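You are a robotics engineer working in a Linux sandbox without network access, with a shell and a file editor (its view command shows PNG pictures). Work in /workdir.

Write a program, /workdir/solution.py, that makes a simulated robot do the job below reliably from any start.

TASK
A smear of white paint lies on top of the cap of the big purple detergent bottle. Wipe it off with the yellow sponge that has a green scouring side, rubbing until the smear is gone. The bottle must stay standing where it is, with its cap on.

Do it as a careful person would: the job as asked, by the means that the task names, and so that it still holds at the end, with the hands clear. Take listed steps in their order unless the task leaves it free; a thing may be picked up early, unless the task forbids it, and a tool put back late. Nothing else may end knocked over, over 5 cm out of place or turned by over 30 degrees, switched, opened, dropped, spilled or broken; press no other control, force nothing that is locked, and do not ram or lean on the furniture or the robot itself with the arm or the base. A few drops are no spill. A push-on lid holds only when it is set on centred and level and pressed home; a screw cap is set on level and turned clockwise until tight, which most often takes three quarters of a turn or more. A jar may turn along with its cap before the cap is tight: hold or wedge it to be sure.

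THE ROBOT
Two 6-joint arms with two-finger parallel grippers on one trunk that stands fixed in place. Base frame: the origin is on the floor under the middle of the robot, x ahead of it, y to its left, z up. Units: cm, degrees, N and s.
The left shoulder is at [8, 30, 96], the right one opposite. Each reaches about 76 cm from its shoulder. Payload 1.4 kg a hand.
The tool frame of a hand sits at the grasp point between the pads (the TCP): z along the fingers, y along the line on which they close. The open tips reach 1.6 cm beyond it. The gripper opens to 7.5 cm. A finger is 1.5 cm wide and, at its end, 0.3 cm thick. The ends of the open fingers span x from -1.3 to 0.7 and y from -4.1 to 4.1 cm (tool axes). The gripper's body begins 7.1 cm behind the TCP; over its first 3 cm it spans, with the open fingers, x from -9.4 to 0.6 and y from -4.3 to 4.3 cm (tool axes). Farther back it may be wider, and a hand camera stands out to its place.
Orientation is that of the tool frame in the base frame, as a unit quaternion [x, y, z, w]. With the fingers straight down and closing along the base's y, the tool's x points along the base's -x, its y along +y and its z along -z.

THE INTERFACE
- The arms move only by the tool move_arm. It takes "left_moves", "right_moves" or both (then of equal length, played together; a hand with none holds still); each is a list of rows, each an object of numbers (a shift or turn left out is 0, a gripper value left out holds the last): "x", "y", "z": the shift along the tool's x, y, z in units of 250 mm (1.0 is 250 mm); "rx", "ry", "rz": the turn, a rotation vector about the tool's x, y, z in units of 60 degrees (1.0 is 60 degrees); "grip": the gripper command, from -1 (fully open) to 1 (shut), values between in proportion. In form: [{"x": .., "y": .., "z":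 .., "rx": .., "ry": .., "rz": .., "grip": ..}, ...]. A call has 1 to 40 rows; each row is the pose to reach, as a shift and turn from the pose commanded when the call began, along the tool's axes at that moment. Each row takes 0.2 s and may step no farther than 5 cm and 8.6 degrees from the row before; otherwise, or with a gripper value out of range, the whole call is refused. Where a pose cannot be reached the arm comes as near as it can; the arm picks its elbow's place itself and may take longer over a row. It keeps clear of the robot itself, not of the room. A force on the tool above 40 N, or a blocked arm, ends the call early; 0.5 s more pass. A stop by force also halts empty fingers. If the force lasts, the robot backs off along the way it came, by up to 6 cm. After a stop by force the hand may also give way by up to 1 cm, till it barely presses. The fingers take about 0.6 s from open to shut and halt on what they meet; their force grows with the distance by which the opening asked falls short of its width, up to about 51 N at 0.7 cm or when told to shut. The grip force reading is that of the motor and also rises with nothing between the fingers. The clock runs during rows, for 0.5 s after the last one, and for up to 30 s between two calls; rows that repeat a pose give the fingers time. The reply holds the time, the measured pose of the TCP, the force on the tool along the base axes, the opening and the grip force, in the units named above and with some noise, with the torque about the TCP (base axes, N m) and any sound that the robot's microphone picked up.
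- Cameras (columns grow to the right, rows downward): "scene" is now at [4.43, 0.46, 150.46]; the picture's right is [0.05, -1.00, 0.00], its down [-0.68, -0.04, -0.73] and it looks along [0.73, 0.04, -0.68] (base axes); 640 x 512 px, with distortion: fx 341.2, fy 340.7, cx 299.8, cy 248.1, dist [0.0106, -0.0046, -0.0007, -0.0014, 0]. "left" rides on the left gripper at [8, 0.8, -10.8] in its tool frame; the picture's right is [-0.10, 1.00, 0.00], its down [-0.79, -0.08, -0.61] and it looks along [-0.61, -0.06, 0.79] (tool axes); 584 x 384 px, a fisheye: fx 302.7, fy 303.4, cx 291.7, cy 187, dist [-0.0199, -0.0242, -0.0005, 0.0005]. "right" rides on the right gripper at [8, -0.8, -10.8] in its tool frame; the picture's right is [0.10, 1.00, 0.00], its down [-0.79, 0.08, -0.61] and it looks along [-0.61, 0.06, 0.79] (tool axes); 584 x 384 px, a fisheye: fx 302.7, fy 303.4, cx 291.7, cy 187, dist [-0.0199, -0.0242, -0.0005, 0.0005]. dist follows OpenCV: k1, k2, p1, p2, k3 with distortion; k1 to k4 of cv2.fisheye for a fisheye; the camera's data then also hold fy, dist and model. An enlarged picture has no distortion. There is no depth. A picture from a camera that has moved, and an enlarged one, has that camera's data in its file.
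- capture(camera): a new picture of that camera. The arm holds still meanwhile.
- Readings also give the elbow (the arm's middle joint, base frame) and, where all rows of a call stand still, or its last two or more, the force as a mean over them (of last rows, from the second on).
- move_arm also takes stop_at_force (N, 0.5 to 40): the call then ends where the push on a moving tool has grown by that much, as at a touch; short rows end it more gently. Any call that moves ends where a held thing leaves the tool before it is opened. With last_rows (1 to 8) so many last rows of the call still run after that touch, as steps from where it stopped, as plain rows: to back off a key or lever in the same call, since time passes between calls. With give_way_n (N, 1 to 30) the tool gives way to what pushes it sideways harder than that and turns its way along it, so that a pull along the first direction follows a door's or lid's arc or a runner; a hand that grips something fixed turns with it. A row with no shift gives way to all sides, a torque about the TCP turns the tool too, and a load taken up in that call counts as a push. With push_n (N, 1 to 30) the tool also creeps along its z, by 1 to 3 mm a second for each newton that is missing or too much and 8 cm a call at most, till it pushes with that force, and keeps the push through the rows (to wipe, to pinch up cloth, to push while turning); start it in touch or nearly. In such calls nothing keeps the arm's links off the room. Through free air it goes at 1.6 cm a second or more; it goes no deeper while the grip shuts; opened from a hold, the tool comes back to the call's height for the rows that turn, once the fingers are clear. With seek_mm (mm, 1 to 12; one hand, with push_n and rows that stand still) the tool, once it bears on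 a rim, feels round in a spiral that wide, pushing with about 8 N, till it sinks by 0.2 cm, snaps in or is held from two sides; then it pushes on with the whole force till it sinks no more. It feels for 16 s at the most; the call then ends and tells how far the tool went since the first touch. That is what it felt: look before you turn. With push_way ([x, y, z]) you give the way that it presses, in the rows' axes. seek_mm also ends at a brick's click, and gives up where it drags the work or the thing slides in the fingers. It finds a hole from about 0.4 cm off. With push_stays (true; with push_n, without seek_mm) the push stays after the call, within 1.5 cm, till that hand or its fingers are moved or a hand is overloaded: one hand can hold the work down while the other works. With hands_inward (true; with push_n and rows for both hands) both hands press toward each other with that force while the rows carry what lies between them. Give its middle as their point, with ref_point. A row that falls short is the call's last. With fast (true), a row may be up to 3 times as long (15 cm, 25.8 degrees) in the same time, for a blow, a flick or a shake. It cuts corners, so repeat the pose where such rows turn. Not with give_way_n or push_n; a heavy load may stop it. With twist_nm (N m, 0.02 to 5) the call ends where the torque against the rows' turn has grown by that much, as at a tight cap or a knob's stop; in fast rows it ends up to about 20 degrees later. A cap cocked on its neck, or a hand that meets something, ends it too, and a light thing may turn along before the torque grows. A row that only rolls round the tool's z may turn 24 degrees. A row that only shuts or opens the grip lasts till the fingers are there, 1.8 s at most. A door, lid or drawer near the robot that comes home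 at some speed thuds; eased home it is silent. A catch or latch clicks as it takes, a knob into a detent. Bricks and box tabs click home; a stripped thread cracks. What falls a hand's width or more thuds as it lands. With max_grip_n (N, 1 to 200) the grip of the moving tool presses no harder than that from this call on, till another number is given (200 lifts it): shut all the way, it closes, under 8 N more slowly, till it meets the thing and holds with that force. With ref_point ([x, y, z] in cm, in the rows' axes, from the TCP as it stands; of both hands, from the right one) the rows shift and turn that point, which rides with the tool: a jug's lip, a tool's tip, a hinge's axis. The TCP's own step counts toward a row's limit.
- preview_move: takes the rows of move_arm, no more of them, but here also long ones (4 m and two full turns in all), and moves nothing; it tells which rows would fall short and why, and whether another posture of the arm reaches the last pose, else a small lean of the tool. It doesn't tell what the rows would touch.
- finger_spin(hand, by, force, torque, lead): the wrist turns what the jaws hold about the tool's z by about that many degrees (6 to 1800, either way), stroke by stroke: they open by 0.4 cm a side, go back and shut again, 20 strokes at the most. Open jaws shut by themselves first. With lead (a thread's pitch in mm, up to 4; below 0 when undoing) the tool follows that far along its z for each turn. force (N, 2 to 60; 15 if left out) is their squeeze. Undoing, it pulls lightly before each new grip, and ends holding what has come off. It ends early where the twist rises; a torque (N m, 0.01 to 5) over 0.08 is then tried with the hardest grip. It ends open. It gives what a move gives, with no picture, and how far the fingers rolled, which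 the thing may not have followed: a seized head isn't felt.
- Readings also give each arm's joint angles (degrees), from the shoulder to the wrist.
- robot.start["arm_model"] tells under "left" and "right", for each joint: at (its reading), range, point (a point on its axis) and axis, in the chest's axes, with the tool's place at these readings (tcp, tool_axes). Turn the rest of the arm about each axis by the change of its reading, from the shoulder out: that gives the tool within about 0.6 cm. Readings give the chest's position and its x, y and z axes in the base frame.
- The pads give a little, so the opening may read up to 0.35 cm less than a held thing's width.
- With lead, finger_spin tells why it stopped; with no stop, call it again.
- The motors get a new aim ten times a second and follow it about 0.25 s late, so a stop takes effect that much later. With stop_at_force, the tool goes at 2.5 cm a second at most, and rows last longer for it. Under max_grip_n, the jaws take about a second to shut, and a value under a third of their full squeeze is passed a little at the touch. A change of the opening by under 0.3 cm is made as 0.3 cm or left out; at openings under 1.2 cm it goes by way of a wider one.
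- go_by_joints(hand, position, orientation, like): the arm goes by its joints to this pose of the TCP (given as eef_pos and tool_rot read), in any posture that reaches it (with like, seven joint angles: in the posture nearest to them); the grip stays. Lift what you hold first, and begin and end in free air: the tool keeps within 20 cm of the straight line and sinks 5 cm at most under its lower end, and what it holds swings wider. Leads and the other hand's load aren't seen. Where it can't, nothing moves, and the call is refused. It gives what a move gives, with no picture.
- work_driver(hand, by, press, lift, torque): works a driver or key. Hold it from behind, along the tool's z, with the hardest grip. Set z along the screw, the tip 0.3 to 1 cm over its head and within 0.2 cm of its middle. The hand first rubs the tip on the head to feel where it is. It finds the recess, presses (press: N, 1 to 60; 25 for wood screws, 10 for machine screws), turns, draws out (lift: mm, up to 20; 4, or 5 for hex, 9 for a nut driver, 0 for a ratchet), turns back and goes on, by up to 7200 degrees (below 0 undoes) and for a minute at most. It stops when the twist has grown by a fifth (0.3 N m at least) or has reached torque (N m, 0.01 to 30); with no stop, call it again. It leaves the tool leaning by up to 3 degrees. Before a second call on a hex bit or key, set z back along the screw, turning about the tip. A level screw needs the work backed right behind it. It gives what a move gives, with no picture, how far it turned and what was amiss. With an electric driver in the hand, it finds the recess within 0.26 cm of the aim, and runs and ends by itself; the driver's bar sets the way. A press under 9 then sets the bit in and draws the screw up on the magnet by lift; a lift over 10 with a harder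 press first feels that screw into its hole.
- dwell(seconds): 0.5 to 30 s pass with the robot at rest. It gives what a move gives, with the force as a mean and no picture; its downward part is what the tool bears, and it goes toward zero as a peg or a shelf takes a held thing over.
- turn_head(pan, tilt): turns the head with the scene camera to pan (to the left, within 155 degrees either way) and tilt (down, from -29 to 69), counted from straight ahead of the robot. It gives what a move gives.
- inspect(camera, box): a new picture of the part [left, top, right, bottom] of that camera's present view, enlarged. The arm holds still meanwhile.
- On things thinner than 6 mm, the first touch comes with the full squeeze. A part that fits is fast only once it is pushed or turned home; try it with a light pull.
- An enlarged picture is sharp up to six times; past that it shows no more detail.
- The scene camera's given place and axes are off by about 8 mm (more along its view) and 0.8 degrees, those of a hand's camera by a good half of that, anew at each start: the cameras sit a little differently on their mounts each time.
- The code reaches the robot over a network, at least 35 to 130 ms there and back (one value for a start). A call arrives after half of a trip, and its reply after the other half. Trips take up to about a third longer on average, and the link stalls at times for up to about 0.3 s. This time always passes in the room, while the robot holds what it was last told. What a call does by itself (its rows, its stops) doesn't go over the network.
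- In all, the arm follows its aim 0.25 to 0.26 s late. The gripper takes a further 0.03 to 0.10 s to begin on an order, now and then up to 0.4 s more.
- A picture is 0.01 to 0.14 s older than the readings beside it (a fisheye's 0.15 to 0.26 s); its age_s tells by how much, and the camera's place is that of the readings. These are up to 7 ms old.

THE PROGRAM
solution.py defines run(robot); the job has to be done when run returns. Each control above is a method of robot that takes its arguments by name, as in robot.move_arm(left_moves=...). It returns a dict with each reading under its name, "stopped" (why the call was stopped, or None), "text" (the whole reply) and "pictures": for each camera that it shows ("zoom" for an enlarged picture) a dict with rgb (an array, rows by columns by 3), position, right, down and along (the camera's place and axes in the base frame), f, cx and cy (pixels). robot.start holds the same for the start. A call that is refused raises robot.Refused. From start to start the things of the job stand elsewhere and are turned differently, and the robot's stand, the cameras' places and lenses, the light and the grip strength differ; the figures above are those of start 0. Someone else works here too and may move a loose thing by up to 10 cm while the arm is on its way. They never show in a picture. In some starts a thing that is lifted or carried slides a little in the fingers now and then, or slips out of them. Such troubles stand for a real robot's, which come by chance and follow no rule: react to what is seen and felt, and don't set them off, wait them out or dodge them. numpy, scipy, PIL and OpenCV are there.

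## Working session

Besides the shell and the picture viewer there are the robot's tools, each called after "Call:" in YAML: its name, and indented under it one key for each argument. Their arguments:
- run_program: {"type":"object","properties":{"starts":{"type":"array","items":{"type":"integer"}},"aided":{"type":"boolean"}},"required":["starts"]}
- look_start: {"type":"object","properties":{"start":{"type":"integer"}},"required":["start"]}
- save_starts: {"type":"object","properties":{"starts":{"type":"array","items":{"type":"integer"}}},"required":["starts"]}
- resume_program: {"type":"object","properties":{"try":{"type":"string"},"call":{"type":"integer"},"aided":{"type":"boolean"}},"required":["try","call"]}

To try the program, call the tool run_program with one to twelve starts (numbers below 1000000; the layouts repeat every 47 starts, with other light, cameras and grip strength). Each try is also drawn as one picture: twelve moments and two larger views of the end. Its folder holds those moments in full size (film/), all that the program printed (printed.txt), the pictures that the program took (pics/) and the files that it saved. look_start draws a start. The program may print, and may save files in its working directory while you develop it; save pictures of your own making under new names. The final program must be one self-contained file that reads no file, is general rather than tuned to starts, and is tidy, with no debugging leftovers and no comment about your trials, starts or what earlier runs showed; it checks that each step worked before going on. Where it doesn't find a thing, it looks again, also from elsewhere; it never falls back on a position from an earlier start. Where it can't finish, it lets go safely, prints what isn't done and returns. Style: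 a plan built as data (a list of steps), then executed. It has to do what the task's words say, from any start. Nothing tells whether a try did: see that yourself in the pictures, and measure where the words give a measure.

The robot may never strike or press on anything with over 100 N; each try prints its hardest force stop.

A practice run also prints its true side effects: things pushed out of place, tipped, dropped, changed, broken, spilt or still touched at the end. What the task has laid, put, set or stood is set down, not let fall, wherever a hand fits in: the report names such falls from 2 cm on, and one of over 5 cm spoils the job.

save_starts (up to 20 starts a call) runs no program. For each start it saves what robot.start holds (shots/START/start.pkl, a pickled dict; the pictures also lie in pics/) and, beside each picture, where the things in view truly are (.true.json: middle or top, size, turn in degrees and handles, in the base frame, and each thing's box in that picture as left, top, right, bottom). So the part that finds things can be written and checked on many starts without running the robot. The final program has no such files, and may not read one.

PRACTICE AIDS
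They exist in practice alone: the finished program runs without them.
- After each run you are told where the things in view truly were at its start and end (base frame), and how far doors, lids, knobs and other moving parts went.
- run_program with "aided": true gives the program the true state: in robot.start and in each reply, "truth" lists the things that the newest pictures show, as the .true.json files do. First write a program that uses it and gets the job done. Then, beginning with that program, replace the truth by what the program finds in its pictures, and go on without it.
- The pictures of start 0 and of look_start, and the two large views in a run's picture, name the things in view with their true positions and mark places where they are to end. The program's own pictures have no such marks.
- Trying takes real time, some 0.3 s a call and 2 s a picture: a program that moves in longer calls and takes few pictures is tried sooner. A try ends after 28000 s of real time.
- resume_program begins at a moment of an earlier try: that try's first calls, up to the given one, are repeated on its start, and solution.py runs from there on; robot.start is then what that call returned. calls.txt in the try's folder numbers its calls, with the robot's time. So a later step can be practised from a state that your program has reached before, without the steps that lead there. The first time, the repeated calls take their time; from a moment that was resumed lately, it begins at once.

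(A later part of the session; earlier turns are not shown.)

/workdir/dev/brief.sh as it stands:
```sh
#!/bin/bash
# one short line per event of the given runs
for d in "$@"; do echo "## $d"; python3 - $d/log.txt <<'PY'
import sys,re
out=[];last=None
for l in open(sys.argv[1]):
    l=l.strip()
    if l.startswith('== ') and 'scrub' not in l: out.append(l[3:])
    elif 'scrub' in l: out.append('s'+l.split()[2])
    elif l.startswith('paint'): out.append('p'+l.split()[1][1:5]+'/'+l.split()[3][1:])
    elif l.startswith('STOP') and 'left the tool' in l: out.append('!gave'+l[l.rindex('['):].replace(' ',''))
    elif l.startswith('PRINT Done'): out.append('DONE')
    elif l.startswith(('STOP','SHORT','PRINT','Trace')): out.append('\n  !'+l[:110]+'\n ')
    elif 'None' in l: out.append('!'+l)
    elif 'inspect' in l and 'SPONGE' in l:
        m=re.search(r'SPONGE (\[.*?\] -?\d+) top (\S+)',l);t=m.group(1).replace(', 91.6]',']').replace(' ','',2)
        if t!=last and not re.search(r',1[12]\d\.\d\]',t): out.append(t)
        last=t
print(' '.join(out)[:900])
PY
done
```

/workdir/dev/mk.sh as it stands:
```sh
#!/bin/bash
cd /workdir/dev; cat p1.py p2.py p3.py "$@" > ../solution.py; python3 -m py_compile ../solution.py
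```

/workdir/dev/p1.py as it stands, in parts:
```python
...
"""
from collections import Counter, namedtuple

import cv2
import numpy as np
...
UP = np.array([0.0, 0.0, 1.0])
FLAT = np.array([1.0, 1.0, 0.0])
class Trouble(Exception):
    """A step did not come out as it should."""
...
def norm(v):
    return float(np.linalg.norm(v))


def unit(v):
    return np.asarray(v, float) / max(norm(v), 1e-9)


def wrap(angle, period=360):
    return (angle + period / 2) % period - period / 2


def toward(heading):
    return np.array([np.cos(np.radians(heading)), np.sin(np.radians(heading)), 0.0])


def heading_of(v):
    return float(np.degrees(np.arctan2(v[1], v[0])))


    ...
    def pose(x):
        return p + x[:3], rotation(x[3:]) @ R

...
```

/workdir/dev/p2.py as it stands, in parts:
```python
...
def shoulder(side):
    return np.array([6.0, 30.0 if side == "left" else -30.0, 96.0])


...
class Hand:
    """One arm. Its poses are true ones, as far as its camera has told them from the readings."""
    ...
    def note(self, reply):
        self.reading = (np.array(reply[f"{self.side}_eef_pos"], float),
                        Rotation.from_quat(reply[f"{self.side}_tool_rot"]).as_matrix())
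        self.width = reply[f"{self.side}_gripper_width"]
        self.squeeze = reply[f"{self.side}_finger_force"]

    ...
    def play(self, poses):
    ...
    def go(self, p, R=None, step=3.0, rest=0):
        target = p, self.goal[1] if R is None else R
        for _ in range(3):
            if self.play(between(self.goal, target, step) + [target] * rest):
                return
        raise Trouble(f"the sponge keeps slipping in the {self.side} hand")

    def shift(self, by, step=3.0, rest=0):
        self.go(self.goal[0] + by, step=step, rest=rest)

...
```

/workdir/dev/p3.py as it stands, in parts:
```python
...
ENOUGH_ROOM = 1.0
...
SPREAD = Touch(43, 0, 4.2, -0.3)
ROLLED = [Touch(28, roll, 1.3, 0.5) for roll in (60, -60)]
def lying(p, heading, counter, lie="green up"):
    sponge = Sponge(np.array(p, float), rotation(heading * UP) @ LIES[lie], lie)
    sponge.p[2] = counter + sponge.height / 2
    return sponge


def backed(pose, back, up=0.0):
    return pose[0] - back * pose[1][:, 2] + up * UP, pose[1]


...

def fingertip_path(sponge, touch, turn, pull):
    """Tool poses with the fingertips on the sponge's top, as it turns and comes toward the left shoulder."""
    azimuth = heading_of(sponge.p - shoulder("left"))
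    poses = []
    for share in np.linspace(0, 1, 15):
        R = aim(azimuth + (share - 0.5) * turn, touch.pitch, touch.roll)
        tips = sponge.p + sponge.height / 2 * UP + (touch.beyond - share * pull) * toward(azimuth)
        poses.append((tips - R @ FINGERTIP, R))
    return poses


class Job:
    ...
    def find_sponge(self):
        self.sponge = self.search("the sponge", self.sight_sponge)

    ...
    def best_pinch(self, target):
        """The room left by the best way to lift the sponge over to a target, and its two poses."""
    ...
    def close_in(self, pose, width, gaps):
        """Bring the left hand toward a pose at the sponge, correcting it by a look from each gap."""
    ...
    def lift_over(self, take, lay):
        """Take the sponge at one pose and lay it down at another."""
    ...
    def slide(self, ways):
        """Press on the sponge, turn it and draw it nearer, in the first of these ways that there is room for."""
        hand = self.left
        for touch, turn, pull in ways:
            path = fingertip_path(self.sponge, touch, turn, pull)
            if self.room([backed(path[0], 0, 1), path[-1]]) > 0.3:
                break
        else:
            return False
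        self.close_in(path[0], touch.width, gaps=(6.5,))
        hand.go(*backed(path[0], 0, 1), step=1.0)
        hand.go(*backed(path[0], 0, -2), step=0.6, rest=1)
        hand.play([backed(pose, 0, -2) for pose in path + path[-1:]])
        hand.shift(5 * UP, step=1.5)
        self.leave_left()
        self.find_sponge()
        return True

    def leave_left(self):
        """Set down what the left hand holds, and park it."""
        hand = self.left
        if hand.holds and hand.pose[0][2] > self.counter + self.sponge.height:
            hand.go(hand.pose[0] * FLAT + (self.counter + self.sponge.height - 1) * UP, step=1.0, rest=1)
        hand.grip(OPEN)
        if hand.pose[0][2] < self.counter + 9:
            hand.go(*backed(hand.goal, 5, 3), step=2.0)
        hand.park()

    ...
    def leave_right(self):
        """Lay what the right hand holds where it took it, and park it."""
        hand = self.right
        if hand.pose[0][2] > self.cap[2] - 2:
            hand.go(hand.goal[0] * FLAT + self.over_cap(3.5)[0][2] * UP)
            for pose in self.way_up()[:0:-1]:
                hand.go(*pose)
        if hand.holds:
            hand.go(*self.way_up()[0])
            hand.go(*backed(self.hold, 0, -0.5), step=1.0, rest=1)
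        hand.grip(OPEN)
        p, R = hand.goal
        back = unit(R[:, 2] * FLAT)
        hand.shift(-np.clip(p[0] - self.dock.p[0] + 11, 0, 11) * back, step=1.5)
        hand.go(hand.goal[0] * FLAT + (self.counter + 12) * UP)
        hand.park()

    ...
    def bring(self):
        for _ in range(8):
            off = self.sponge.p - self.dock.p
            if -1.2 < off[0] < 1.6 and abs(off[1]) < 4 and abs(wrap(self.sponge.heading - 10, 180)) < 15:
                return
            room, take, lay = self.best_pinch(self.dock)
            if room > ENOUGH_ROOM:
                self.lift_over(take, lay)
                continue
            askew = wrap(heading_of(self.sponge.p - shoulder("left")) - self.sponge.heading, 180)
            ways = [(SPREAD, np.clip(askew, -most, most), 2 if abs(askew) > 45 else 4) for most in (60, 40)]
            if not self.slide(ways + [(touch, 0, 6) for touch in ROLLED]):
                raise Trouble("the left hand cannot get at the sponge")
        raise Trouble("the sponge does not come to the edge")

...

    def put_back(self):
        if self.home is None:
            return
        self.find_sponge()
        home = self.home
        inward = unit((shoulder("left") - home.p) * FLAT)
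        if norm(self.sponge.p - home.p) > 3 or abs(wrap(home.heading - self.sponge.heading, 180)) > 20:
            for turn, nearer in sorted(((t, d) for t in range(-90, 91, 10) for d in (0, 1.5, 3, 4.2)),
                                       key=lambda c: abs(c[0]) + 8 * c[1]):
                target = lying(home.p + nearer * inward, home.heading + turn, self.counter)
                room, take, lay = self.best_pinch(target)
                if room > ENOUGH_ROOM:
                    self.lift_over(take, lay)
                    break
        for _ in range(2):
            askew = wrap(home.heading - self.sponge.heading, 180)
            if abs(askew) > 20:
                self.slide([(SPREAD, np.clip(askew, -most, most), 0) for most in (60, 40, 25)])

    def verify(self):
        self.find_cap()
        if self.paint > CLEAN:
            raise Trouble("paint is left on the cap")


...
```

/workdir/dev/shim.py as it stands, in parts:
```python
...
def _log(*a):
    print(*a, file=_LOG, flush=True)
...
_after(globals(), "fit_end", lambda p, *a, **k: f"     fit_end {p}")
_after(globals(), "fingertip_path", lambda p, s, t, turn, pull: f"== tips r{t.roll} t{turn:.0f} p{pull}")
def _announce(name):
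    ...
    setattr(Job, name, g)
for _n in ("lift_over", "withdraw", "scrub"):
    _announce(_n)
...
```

View /workdir/dev/m.jpg

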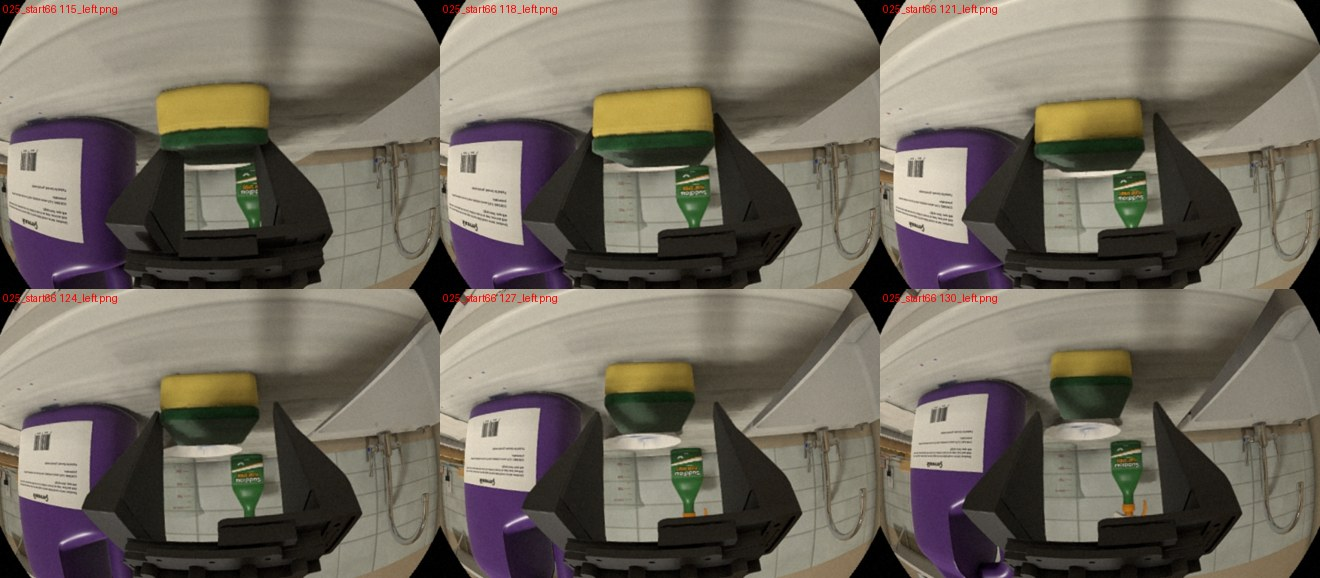

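```bash
cd /workdir/dev; python3 - <<'E'
p=open('p2.py').read()
a="        for _ in range(3):\n            if self.play("
assert a in p
p=p.replace(a,"        for _ in range(8):\n            if self.play(")
open('p2.py','w').write(p)
p=open('p3.py').read()
def sub(a,b):
    global p
    assert p.count(a)==1,a
    p=p.replace(a,b)
sub('''def fingertip_path(sponge, touch, turn, pull):
    """Tool poses with the fingertips on the sponge's top, as it turns and comes toward the left shoulder."""''',
'''def fingertip_path(sponge, touch, turn, shift):
    """The left hand's poses with the fingertips on the sponge's top, as it turns and shifts."""''')
sub('''(touch.beyond - share * pull) * toward(azimuth)''','''touch.beyond * toward(azimuth) + share * shift''')
sub('''"""Press on the sponge, turn it and draw it nearer, in the first of these ways that there is room for."""''','''"""Press on the sponge, turn it and shift it, in the first of these ways that there is room for."""''')
sub('''        for touch, turn, pull in ways:
            path = fingertip_path(self.sponge, touch, turn, pull)''','''        for way in ways:
            path = fingertip_path(self.sponge, *way)''')
sub('''self.close_in(path[0], touch.width, gaps=(6.5,))''','''self.close_in(path[0], way[0].width, gaps=(6.5,))''')
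sub('''            hand.go(*backed(hand.goal, 5, 3), step=2.0)
''','''            hand.go(*backed(hand.goal, 4), step=0.7, rest=1)
            hand.go(*backed(hand.goal, 3, 3), step=1.5)
''')
sub('''        hand.shift(5 * UP, step=1.5)
''','''        hand.shift(6 * UP, step=1.5)
''')
sub('''* back, step=1.5)''','''* back, step=0.7)''')
a=p[p.index("            askew = wrap(heading_of(self.sponge.p - shoulder"):p.index('''                raise Trouble("the left hand cannot get at the sponge")''')]
sub(a,'''            inward = unit((shoulder("left") - self.sponge.p) * FLAT)
            askew = wrap(heading_of(inward) - self.sponge.heading, 180)
            pull = (2 if abs(askew) > 45 else 4) * inward
            if not self.slide([(SPREAD, np.clip(askew, -most, most), pull) for most in (60, 40)]
                              + [(touch, 0, 6 * inward) for touch in ROLLED]):
''')
a=p[p.index("    def put_back("):p.index("    def verify(")]
sub(a,'''    def put_back(self):
        if self.home is None:
            return
        self.find_sponge()
        if not self.is_home(3, 20):
            self.lift_home()
        for _ in range(3):
            off, askew = self.way_home()
            ways = [(SPREAD, np.clip(askew, -most, most), share * off)
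                    for share in (1, 0.5, 0) for most in (60, 40, 25)]
            if self.is_home(4, 20) or not self.slide(ways):
                break
        if not self.is_home(5, 30):
            raise Trouble("it lies beside its place or askew")

''')
sub('''    def leave_left(self):''','''    def way_home(self):
        """The shift and the turn that would bring the sponge back to where it first lay."""
        return self.home.p - self.sponge.p, wrap(self.home.heading - self.sponge.heading, 180)

    def is_home(self, cm, degrees):
        off, askew = self.way_home()
        return norm(off) < cm and abs(askew) < degrees

    def lift_home(self):
        """Lay the sponge as near to its first place and heading as there is room for."""
        inward = unit((shoulder("left") - self.home.p) * FLAT)
        for turn, nearer in sorted(product(range(-90, 91, 10), (0, 1.5, 3, 4.2, 7)),
                                   key=lambda choice: abs(choice[0]) + 8 * choice[1]):
            target = lying(self.home.p + nearer * inward, self.home.heading + turn, self.counter)
            room, take, lay = self.best_pinch(target)
            if room > ENOUGH_ROOM:
                return self.lift_over(take, lay)

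    def leave_left(self):''')
open('p3.py','w').write(p)
p=open('p1.py').read()
p=p.replace("from collections import Counter, namedtuple\n","from collections import Counter, namedtuple\nfrom itertools import product\n")
open('p1.py','w').write(p)
p=open('shim.py').read()
p=p.replace('p{pull}")','p{norm(pull):.0f}")').replace('lambda p, s, t, turn, pull: f"== tips r{t.roll} t{turn:.0f} p{norm(pull):.0f}")','lambda p, s, t, turn, pull: f"   way r{t.roll} t{turn:.0f} p{norm(pull):.0f}")').replace('for _n in ("lift_over", ','for _n in ("slide", "lift_over", ')
open('shim.py','w').write(p)
E
cat > fault.py <<'E'

# ---- injected faults, chosen by the picture noise of the start
_F = {}
_run2 = run
def run(robot):
    k = int(robot.start["pictures"]["scene"]["rgb"].sum()) % 6
    _F["k"] = k = FORCE if FORCE is not None else k
    _log("== FAULT", k)
    _run2(robot)
_go = Hand.go
def go(h, p, R=None, step=3.0, rest=0):
    _go(h, p, R, step, rest)
    k, z = _F["k"], h.pose[0][2]
    if h.holds and "done" not in _F:
        _F["n"] = _F.get("n", 0) + (h.side == "right")
        if (k == 0 and h.side == "left" and z > 95.5) or (k and h.side == "right" and _F["n"] == (0, 2, 3, 4, 5, 10)[k]):
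            _F["done"] = 1; _log("== DROP", h.pose[0])
            h.note(h.robot.move_arm(**{h.side + "_moves": [{"grip": -1}]}))
            h.note(h.robot.move_arm(**{h.side + "_moves": [{"grip": -0.2}]}))
            raise Trouble("dropped")
Hand.go = go
FORCE = None
E
./mk.sh shim.py fault.py && echo ok
```

```text
ok
```

Call:
run_program:
  starts: [2,3,4,6,7,9,10,11]
  aided: true

```text
start 2: the program ran to its end; ended at 230 s after 164 calls; force stops 0; side effects: none; picture: runs/026_start2/film.png
truly, at the start (base frame, cm): sponge middle [62.2, 18.0, 91.6]; canvas patch middle [61.7, -27.7, 90.1], its own corners [[69.5, -36.0, 90.7], [70.0, -20.4, 90.1], [54.3, -19.7, 90.2], [53.8, -35.4, 90.1]], 100% lying open; laundry detergent middle [60.0, -5.0, 104.1], turned 90.0 degrees; acrylic paints drawer middle [63.9, -50.5, 70.3], slid to 0.0 (shut 0.0, open 35.0); dye bottle middle [59.0, 18.8, 56.2], turned -92.0 degrees; mixing dish middle [76.0, 7.0, 91.0], turned 90.0 degrees; lid middle [60.0, -5.0, 116.6], turned 90.0 degrees; teaspoon middle [80.0, -13.0, 90.7], turned 90.0 degrees
truly, at the end (base frame, cm): sponge middle [63.0, 17.6, 91.6]; canvas patch middle [61.7, -27.7, 90.1], its own corners [[69.5, -36.0, 90.7], [70.0, -20.4, 90.1], [54.3, -19.7, 90.2], [53.8, -35.4, 90.1]], 100% lying open; laundry detergent middle [60.1, -4.9, 104.1], turned 90.0 degrees; acrylic paints drawer middle [63.9, -50.5, 70.3], slid to 0.0 (shut 0.0, open 35.0); lid middle [60.1, -4.9, 116.6], turned 90.0 degrees
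truly, parts that move: acrylic paints drawer slides from 0 (shut) to 350 (open) mm: 0 at the start, 0 to 0 on the way, 0 at the end; small spray bottle trigger turns from 0 (shut) to 20 (open) degrees: -0 at the start, -0 to -0 on the way, -0 at the end; dyes cupboard door turns from 0 (shut) to 100 (open) degrees: 0 at the start, 0 to 0 on the way, 0 at the end
Could not carry the sponge over the cap: dropped
Done: the cap is clean and the sponge is put back.

start 3: the program ran to its end; ended at 139 s after 91 calls; force stops 0; side effects: none; picture: runs/026_start3/film.png
truly, at the start (base frame, cm): sponge middle [50.8, 15.8, 91.6]; canvas patch middle [61.7, -32.7, 90.1], its own corners [[69.5, -41.0, 90.7], [70.0, -25.4, 90.1], [54.3, -24.7, 90.2], [53.8, -40.4, 90.1]], 100% lying open; laundry detergent middle [60.0, -10.0, 104.1], turned 90.0 degrees; acrylic paints drawer middle [63.9, -55.5, 70.3], slid to 0.0 (shut 0.0, open 35.0); lid middle [60.0, -10.0, 116.6], turned 90.0 degrees; dye bottle middle [59.0, 13.8, 56.2], turned -92.0 degrees; teaspoon middle [80.0, -18.0, 90.7], turned 90.0 degrees
truly, at the end (base frame, cm): sponge middle [51.1, 15.2, 91.6]; canvas patch middle [61.7, -32.7, 90.1], its own corners [[69.5, -41.0, 90.7], [70.0, -25.4, 90.1], [54.3, -24.7, 90.2], [53.8, -40.4, 90.1]], 100% lying open; laundry detergent middle [60.0, -10.0, 104.1], turned 90.0 degrees; lid middle [60.0, -10.0, 116.6], turned 90.0 degrees
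truly, parts that move: acrylic paints drawer slides from 0 (shut) to 350 (open) mm: 0 at the start, 0 to 0 on the way, 0 at the end; small spray bottle trigger turns from 0 (shut) to 20 (open) degrees: -0 at the start, -0 to -0 on the way, -0 at the end; dyes cupboard door turns from 0 (shut) to 100 (open) degrees: 0 at the start, 0 to 0 on the way, 0 at the end
Done: the cap is clean and the sponge is put back.

start 4: the program ran to its end; ended at 93 s after 91 calls; force stops 0; side effects: none; picture: runs/026_start4/film.png
truly, at the start (base frame, cm): sponge middle [48.8, 6.6, 91.6]; canvas patch middle [56.7, -32.7, 90.1], its own corners [[64.5, -41.0, 90.7], [65.0, -25.4, 90.1], [49.3, -24.7, 90.2], [48.8, -40.4, 90.1]], 100% lying open; laundry detergent middle [55.0, -10.0, 104.1], turned 90.0 degrees; dye bottle middle [54.0, 13.8, 56.2], turned -92.0 degrees; mixing dish middle [71.0, 2.0, 91.0], turned 90.0 degrees; acrylic paints drawer middle [58.9, -55.5, 70.3], slid to 0.0 (shut 0.0, open 35.0); lid middle [55.0, -10.0, 116.6], turned 90.0 degrees
truly, at the end (base frame, cm): sponge middle [45.9, -12.3, 91.6]; canvas patch middle [56.7, -32.7, 90.1], its own corners [[64.5, -41.0, 90.7], [65.0, -25.4, 90.1], [49.3, -24.7, 90.2], [48.8, -40.4, 90.1]], 100% lying open; laundry detergent middle [55.0, -10.0, 104.1], turned 90.0 degrees; lid middle [55.0, -10.0, 116.6], turned 90.0 degrees
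truly, parts that move: acrylic paints drawer slides from 0 (shut) to 350 (open) mm: 0 at the start, 0 to 0 on the way, 0 at the end; dyes cupboard door turns from 0 (shut) to 100 (open) degrees: 0 at the start, 0 to 0 on the way, 0 at the end
Could not carry the sponge over the cap: dropped
Could not bring the sponge to the edge: the left hand cannot get at the sponge
Could not bring the sponge to the edge: the left hand cannot get at the sponge
Could not bring the sponge to the edge: the left hand cannot get at the sponge
Could not bring the sponge to the edge: the left hand cannot get at the sponge
Could not put the sponge back in its place: it lies beside its place or askew
Could not put the sponge back in its place: it lies beside its place or askew
Could not put the sponge back in its place: it lies beside its place or askew
Could not put the sponge back in its place: it lies beside its place or askew
Not done: bring the sponge to the edge; take the sponge flat; carry the sponge over the cap; rub the paint off; lay the sponge down; put the sponge back in its place; confirm that the cap is clean

start 6: the program ran to its end; ended at 148 s after 153 calls; force stops 0; side effects: sponge on the floor; picture: runs/026_start6/film.png
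truly, at the start (base frame, cm): sponge middle [52.5, 18.2, 91.6]; canvas patch middle [61.7, -27.7, 90.1], its own corners [[69.5, -36.0, 90.7], [70.0, -20.4, 90.1], [54.3, -19.7, 90.2], [53.8, -35.4, 90.1]], 100% lying open; laundry detergent middle [60.0, -5.0, 104.1], turned 90.0 degrees; acrylic paints drawer middle [63.9, -50.5, 70.3], slid to 0.0 (shut 0.0, open 35.0); dye bottle middle [59.0, 18.8, 56.2], turned -92.0 degrees; mixing dish middle [76.0, 7.0, 91.0], turned 90.0 degrees; lid middle [60.0, -5.0, 116.6], turned 90.0 degrees; teaspoon middle [80.0, -13.0, 90.7], turned 90.0 degrees
truly, at the end (base frame, cm): sponge middle [52.1, 27.7, 1.6]; canvas patch middle [61.7, -27.7, 90.1], its own corners [[69.5, -36.0, 90.7], [70.0, -20.4, 90.1], [54.3, -19.7, 90.2], [53.8, -35.4, 90.1]], 100% lying open; laundry detergent middle [60.0, -5.0, 104.1], turned 90.0 degrees; lid middle [60.0, -5.0, 116.6], turned 90.0 degrees
truly, parts that move: acrylic paints drawer slides from 0 (shut) to 350 (open) mm: 0 at the start, 0 to 0 on the way, 0 at the end; dyes cupboard door turns from 0 (shut) to 100 (open) degrees: 0 at the start, 0 to 0 on the way, 0 at the end
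Could not carry the sponge over the cap: dropped
Could not find the sponge, the cap and the counter's edge: the sponge is not to be seen
Could not find the sponge, the cap and the counter's edge: the sponge is not to be seen
Could not find the sponge, the cap and the counter's edge: the sponge is not to be seen
Could not find the sponge, the cap and the counter's edge: the sponge is not to be seen
Could not put the sponge back in its place: the sponge is not to be seen
Could not put the sponge back in its place: the sponge is not to be seen
Could not put the sponge back in its place: the sponge is not to be seen
Could not put the sponge back in its place: the sponge is not to be seen
Not done: find the sponge, the cap and the counter's edge; bring the sponge to the edge; take the sponge flat; carry the sponge over the cap; rub the paint off; lay the sponge down; put the sponge back in its place; confirm that the cap is clean

start 7: the program ran to its end; ended at 211 s after 158 calls; force stops 0; side effects: none; picture: runs/026_start7/film.png
truly, at the start (base frame, cm): sponge middle [54.7, 9.8, 91.6]; canvas patch middle [56.7, -32.7, 90.1], its own corners [[64.5, -41.0, 90.7], [65.0, -25.4, 90.1], [49.3, -24.7, 90.2], [48.8, -40.4, 90.1]], 100% lying open; laundry detergent middle [55.0, -10.0, 104.1], turned 90.0 degrees; dye bottle middle [54.0, 13.8, 56.2], turned -92.0 degrees; mixing dish middle [71.0, 2.0, 91.0], turned 90.0 degrees; acrylic paints drawer middle [58.9, -55.5, 70.3], slid to 0.0 (shut 0.0, open 35.0); lid middle [55.0, -10.0, 116.6], turned 90.0 degrees
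truly, at the end (base frame, cm): sponge middle [54.4, 9.6, 91.6]; canvas patch middle [56.7, -32.7, 90.1], its own corners [[64.5, -41.0, 90.7], [65.0, -25.4, 90.1], [49.3, -24.7, 90.2], [48.8, -40.4, 90.1]], 100% lying open; laundry detergent middle [55.0, -10.0, 104.1], turned 90.0 degrees; lid middle [55.0, -10.0, 116.6], turned 90.0 degrees
truly, parts that move: acrylic paints drawer slides from 0 (shut) to 350 (open) mm: 0 at the start, 0 to 0 on the way, 0 at the end; small spray bottle trigger turns from 0 (shut) to 20 (open) degrees: -0 at the start, -0 to -0 on the way, -0 at the end; dyes cupboard door turns from 0 (shut) to 100 (open) degrees: 0 at the start, 0 to 0 on the way, 0 at the end
Could not carry the sponge over the cap: dropped
Done: the cap is clean and the sponge is put back.

start 9: the program ran to its end; ended at 235 s after 178 calls; force stops 0; side effects: none; picture: runs/026_start9/film.png
truly, at the start (base frame, cm): sponge middle [62.2, 14.4, 91.6]; canvas patch middle [61.7, -27.7, 90.1], its own corners [[69.5, -36.0, 90.7], [70.0, -20.4, 90.1], [54.3, -19.7, 90.2], [53.8, -35.4, 90.1]], 100% lying open; laundry detergent middle [60.0, -5.0, 104.1], turned 90.0 degrees; acrylic paints drawer middle [63.9, -50.5, 70.3], slid to 0.0 (shut 0.0, open 35.0); dye bottle middle [59.0, 18.8, 56.2], turned -92.0 degrees; lid middle [60.0, -5.0, 116.6], turned 90.0 degrees; mixing dish middle [76.0, 7.0, 91.0], turned 90.0 degrees; teaspoon middle [80.0, -13.0, 90.7], turned 90.0 degrees
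truly, at the end (base frame, cm): sponge middle [62.8, 14.7, 91.6]; canvas patch middle [61.7, -27.7, 90.1], its own corners [[69.5, -36.0, 90.7], [70.0, -20.4, 90.1], [54.3, -19.7, 90.2], [53.8, -35.4, 90.1]], 100% lying open; laundry detergent middle [60.0, -5.0, 104.1], turned 90.0 degrees; lid middle [60.0, -5.0, 116.6], turned 90.0 degrees; acrylic paints drawer middle [63.9, -50.5, 70.3], slid to 0.0 (shut 0.0, open 35.0)
truly, parts that move: acrylic paints drawer slides from 0 (shut) to 350 (open) mm: 0 at the start, 0 to 0 on the way, 0 at the end; small spray bottle trigger turns from 0 (shut) to 20 (open) degrees: -0 at the start, -0 to -0 on the way, -0 at the end; dyes cupboard door turns from 0 (shut) to 100 (open) degrees: 0 at the start, 0 to 0 on the way, 0 at the end
Could not carry the sponge over the cap: dropped
Done: the cap is clean and the sponge is put back.

start 10: the program ran to its end; ended at 128 s after 140 calls; force stops 0; side effects: sponge tipped; sponge is still touched; picture: runs/026_start10/film.png
truly, at the start (base frame, cm): sponge middle [51.6, 16.1, 91.6]; canvas patch middle [61.7, -32.7, 90.1], its own corners [[69.5, -41.0, 90.7], [70.0, -25.4, 90.1], [54.3, -24.7, 90.2], [53.8, -40.4, 90.1]], 100% lying open; laundry detergent middle [60.0, -10.0, 104.1], turned 90.0 degrees; acrylic paints drawer middle [63.9, -55.5, 70.3], slid to 0.0 (shut 0.0, open 35.0); lid middle [60.0, -10.0, 116.6], turned 90.0 degrees; dye bottle middle [59.0, 13.8, 56.2], turned -92.0 degrees; teaspoon middle [80.0, -18.0, 90.7], turned 90.0 degrees
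truly, at the end (base frame, cm): sponge middle [0.6, -21.8, 6.2]; canvas patch middle [61.7, -32.7, 90.1], its own corners [[69.5, -41.0, 90.7], [70.0, -25.4, 90.1], [54.3, -24.7, 90.2], [53.8, -40.4, 90.1]], 100% lying open; laundry detergent middle [60.0, -10.0, 104.1], turned 90.0 degrees; lid middle [60.0, -10.0, 116.6], turned 90.0 degrees
truly, parts that move: acrylic paints drawer slides from 0 (shut) to 350 (open) mm: 0 at the start, 0 to 0 on the way, 0 at the end
Could not carry the sponge over the cap: dropped
Could not find the sponge, the cap and the counter's edge: the sponge is not to be seen
Could not find the sponge, the cap and the counter's edge: the sponge is not to be seen
Could not find the sponge, the cap and the counter's edge: the sponge is not to be seen
Could not find the sponge, the cap and the counter's edge: the sponge is not to be seen
Could not put the sponge back in its place: the sponge is not to be seen
Could not put the sponge back in its place: the sponge is not to be seen
Could not put the sponge back in its place: the sponge is not to be seen
Could not put the sponge back in its place: the sponge is not to be seen
Not done: find the sponge, the cap and the counter's edge; bring the sponge to the edge; take the sponge flat; carry the sponge over the cap; rub the paint off; lay the sponge down; put the sponge back in its place; confirm that the cap is clean

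start 11: the program ran to its end; ended at 133 s after 91 calls; force stops 0; side effects: none; picture: runs/026_start11/film.png
truly, at the start (base frame, cm): sponge middle [50.3, 15.5, 91.6]; canvas patch middle [61.7, -32.7, 90.1], its own corners [[69.5, -41.0, 90.7], [70.0, -25.4, 90.1], [54.3, -24.7, 90.2], [53.8, -40.4, 90.1]], 100% lying open; laundry detergent middle [60.0, -10.0, 104.1], turned 90.0 degrees; acrylic paints drawer middle [63.9, -55.5, 70.3], slid to 0.0 (shut 0.0, open 35.0); lid middle [60.0, -10.0, 116.6], turned 90.0 degrees; dye bottle middle [59.0, 13.8, 56.2], turned -92.0 degrees; teaspoon middle [80.0, -18.0, 90.7], turned 90.0 degrees
truly, at the end (base frame, cm): sponge middle [49.9, 15.1, 91.6]; canvas patch middle [61.7, -32.7, 90.1], its own corners [[69.5, -41.0, 90.7], [70.0, -25.4, 90.1], [54.3, -24.7, 90.2], [53.8, -40.4, 90.1]], 100% lying open; laundry detergent middle [60.0, -10.0, 104.1], turned 90.0 degrees; lid middle [60.0, -10.0, 116.6], turned 90.0 degrees
truly, parts that move: acrylic paints drawer slides from 0 (shut) to 350 (open) mm: 0 at the start, 0 to 0 on the way, 0 at the end; dyes cupboard door turns from 0 (shut) to 100 (open) degrees: 0 at the start, 0 to 0 on the way, 0 at the end
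Done: the cap is clean and the sponge is put back.
```

```bash
cd /workdir/runs; ../dev/brief.sh 026_* | cut -c1-260
```

```text
## 026_start10
FAULT 3 [51.6,16.1]23 p.954/.475 lift_over !gave[4.43,6.7,7.49,0.1] [51.5,9.3]10 !gave[7.49,0.1,4.61,8.7] [51.5,9.7,91.8] 9 p.949/.454 DROP [ 56.8 -11.1 122.2] 
  !PRINT Could not carry the sponge over the cap: dropped
  withdraw 
  !PRINT Could not find the sponge, the cap and the counter's edge: the sponge is not to be seen
  withdraw 
  !PRINT Could not find the sponge, the cap and the counter's edge: the sponge is not to be seen
  withdraw 
  !PRINT Could not find the sponge, the cap and the counter's edge: the sponge is not to be seen
  withdraw 
  !PRINT Could not find the sponge, the cap and the counter's edge: the sponge is not to be seen
  withdraw 
  !PRINT Could not put the sponge back in its place: the sponge is not to be seen
  withdraw 
  !PRINT Could not put the sponge back in its place: the sponge is not to be seen
  withdraw 
  !PRINT Could not put the sponge back in its
## 026_start11
FAULT 0 [50.3,15.5]35 p.944/.473 lift_over !gave[4.45,6.2,7.5,0.0] [51.3,9.4]10 !gave[7.5,0.0,4.45,8.3] [51.4,9.9,91.8] 9 p.939/.450 s1.0 p.000/.057 s1.0 p.000/.052 [52.3,8.7]14 lift_over !gave[4.51,6.1,7.45,0.0] [49.9,15.1]31 p.000/.053 DONE
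## 026_start2
FAULT 2 [62.2,18.0]74 p.960/.484 slide [60.7,18.1]15 lift_over !gave[4.41,6.2,7.51,0.2] [51.2,14.5]10 !gave[7.51,0.1,3.74,14.8] [51.3,14.7,91.7] 8 p.956/.461 !gave[7.51,0.1,4.35,10.8] DROP [ 52.    1.1 123.9] 
  !PRINT Could not carry the sponge over the cap: dropped
  withdraw [50.8,3.9]13 p.952/.462 lift_over [51.2,11.2]10 [51.3,11.5,91.7] 9 p.956/.462 s1.0 p.000/.051 s1.0 p.000/.049 [52.0,11.0]12 lift_over !gave[4.44,6.7,7.51,0.0] [62.2,17.6]23 slide [63.0,17.6]67 p.000/.047 DONE
## 026_start3
FAULT 0 [50.8,15.8]42 p.941/.474 lift_over [51.6,9.7]10 [51.7,9.6,91.7] 11 p.940/.461 s1.0 p.000/.051 s1.0 p.000/.046 [52.9,9.0]12 lift_over [51.1,15.2]40 p.000/.047 DONE
## 026_start4
FAULT 4 [48.8,6.6]70 p.944/.466 slide [47.3,7.7]-54 lift_over !gave[4.46,5.7,7.5,0.1] [46.5,6.7]11 [46.5,7.0,91.8] 11 p.940/.449 DROP [ 52.1 -11.  124. ] 
  !PRINT Could not carry the sponge over the cap: dropped
  withdraw [45.9,-12.3]-71 p.000/.391 slide 
  !PRINT Could not bring the sponge to the edge: the left hand cannot get at the sponge
  withdraw p.000/.390 slide 
  !PRINT Could not bring the sponge to the edge: the left hand cannot get at the sponge
  withdraw p.000/.386 slide 
  !PRINT Could not bring the sponge to the edge: the left hand cannot get at the sponge
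  withdraw p.000/.384 slide 
  !PRINT Could not bring the sponge to the edge: the left hand cannot get at the sponge
  withdraw slide 
  !PRINT Could not put the sponge back in its place: it lies beside its place or askew
  withdraw slide 
  !PRINT Could not put the sponge back in its place: it lies beside its place or
## 026_start6
FAULT 3 [52.5,18.2]70 p.951/.478 slide [51.3,18.9]14 lift_over [51.7,14.0]9 [51.7,14.1,91.7] 9 p.950/.465 DROP [ 55.4  -7.4 124.5] 
  !PRINT Could not carry the sponge over the cap: dropped
  withdraw 
  !PRINT Could not find the sponge, the cap and the counter's edge: the sponge is not to be seen
  withdraw 
  !PRINT Could not find the sponge, the cap and the counter's edge: the sponge is not to be seen
  withdraw 
  !PRINT Could not find the sponge, the cap and the counter's edge: the sponge is not to be seen
  withdraw 
  !PRINT Could not find the sponge, the cap and the counter's edge: the sponge is not to be seen
  withdraw 
  !PRINT Could not put the sponge back in its place: the sponge is not to be seen
  withdraw 
  !PRINT Could not put the sponge back in its place: the sponge is not to be seen
  withdraw 
  !PRINT Could not put the sponge back in its place: the sponge is not to 
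## 026_start7
FAULT 2 [54.7,9.8]4 p.932/.471 lift_over !gave[4.49,6.6,7.5,0.1] [46.6,9.4]10 [46.7,9.5,91.7] 10 p.929/.452 !gave[7.48,0.0,4.51,8.4] DROP [ 46.6  -2.8 123.3] 
  !PRINT Could not carry the sponge over the cap: dropped
  withdraw [48.1,-1.2]42 p.929/.449 slide [47.3,0.5]-1 lift_over [46.4,6.3]9 [46.5,6.3,91.7] 9 p.919/.414 !gave[7.48,0.0,4.51,8.3] s1.0 !gave[7.48,0.0,4.51,8.3] p.569/.210 s1.5 !gave[7.48,0.1,4.51,7.8] p.000/.059 s1.5 !gave[7.48,0.0,4.51,8.2] p.000/.053 [47.0,
## 026_start9
FAULT 2 [62.2,14.4]-63 p.949/.476 slide [60.6,15.1]-15 lift_over !gave[4.46,5.8,7.5,0.0] [51.3,13.9]10 [51.2,14.3,91.7] 9 p.943/.453 DROP [ 52.5   3.3 123.6] 
  !PRINT Could not carry the sponge over the cap: dropped
  withdraw [52.7,3.4]36 p.943/.453 slide [51.8,4.6]14 lift_over [51.5,11.3]11 !gave[7.46,0.0,4.33,9.6] [51.6,11.4,91.8] 9 p.931/.410 s1.0 p.000/.047 s1.0 p.000/.044 [52.8,10.7]14 lift_over [62.8,14.4]-44 slide [62.8,14.7]-63 p.000/.044 DONE
```

```bash
cd /workdir/dev; ./mk.sh shim.py
```

```text
(no output)
```

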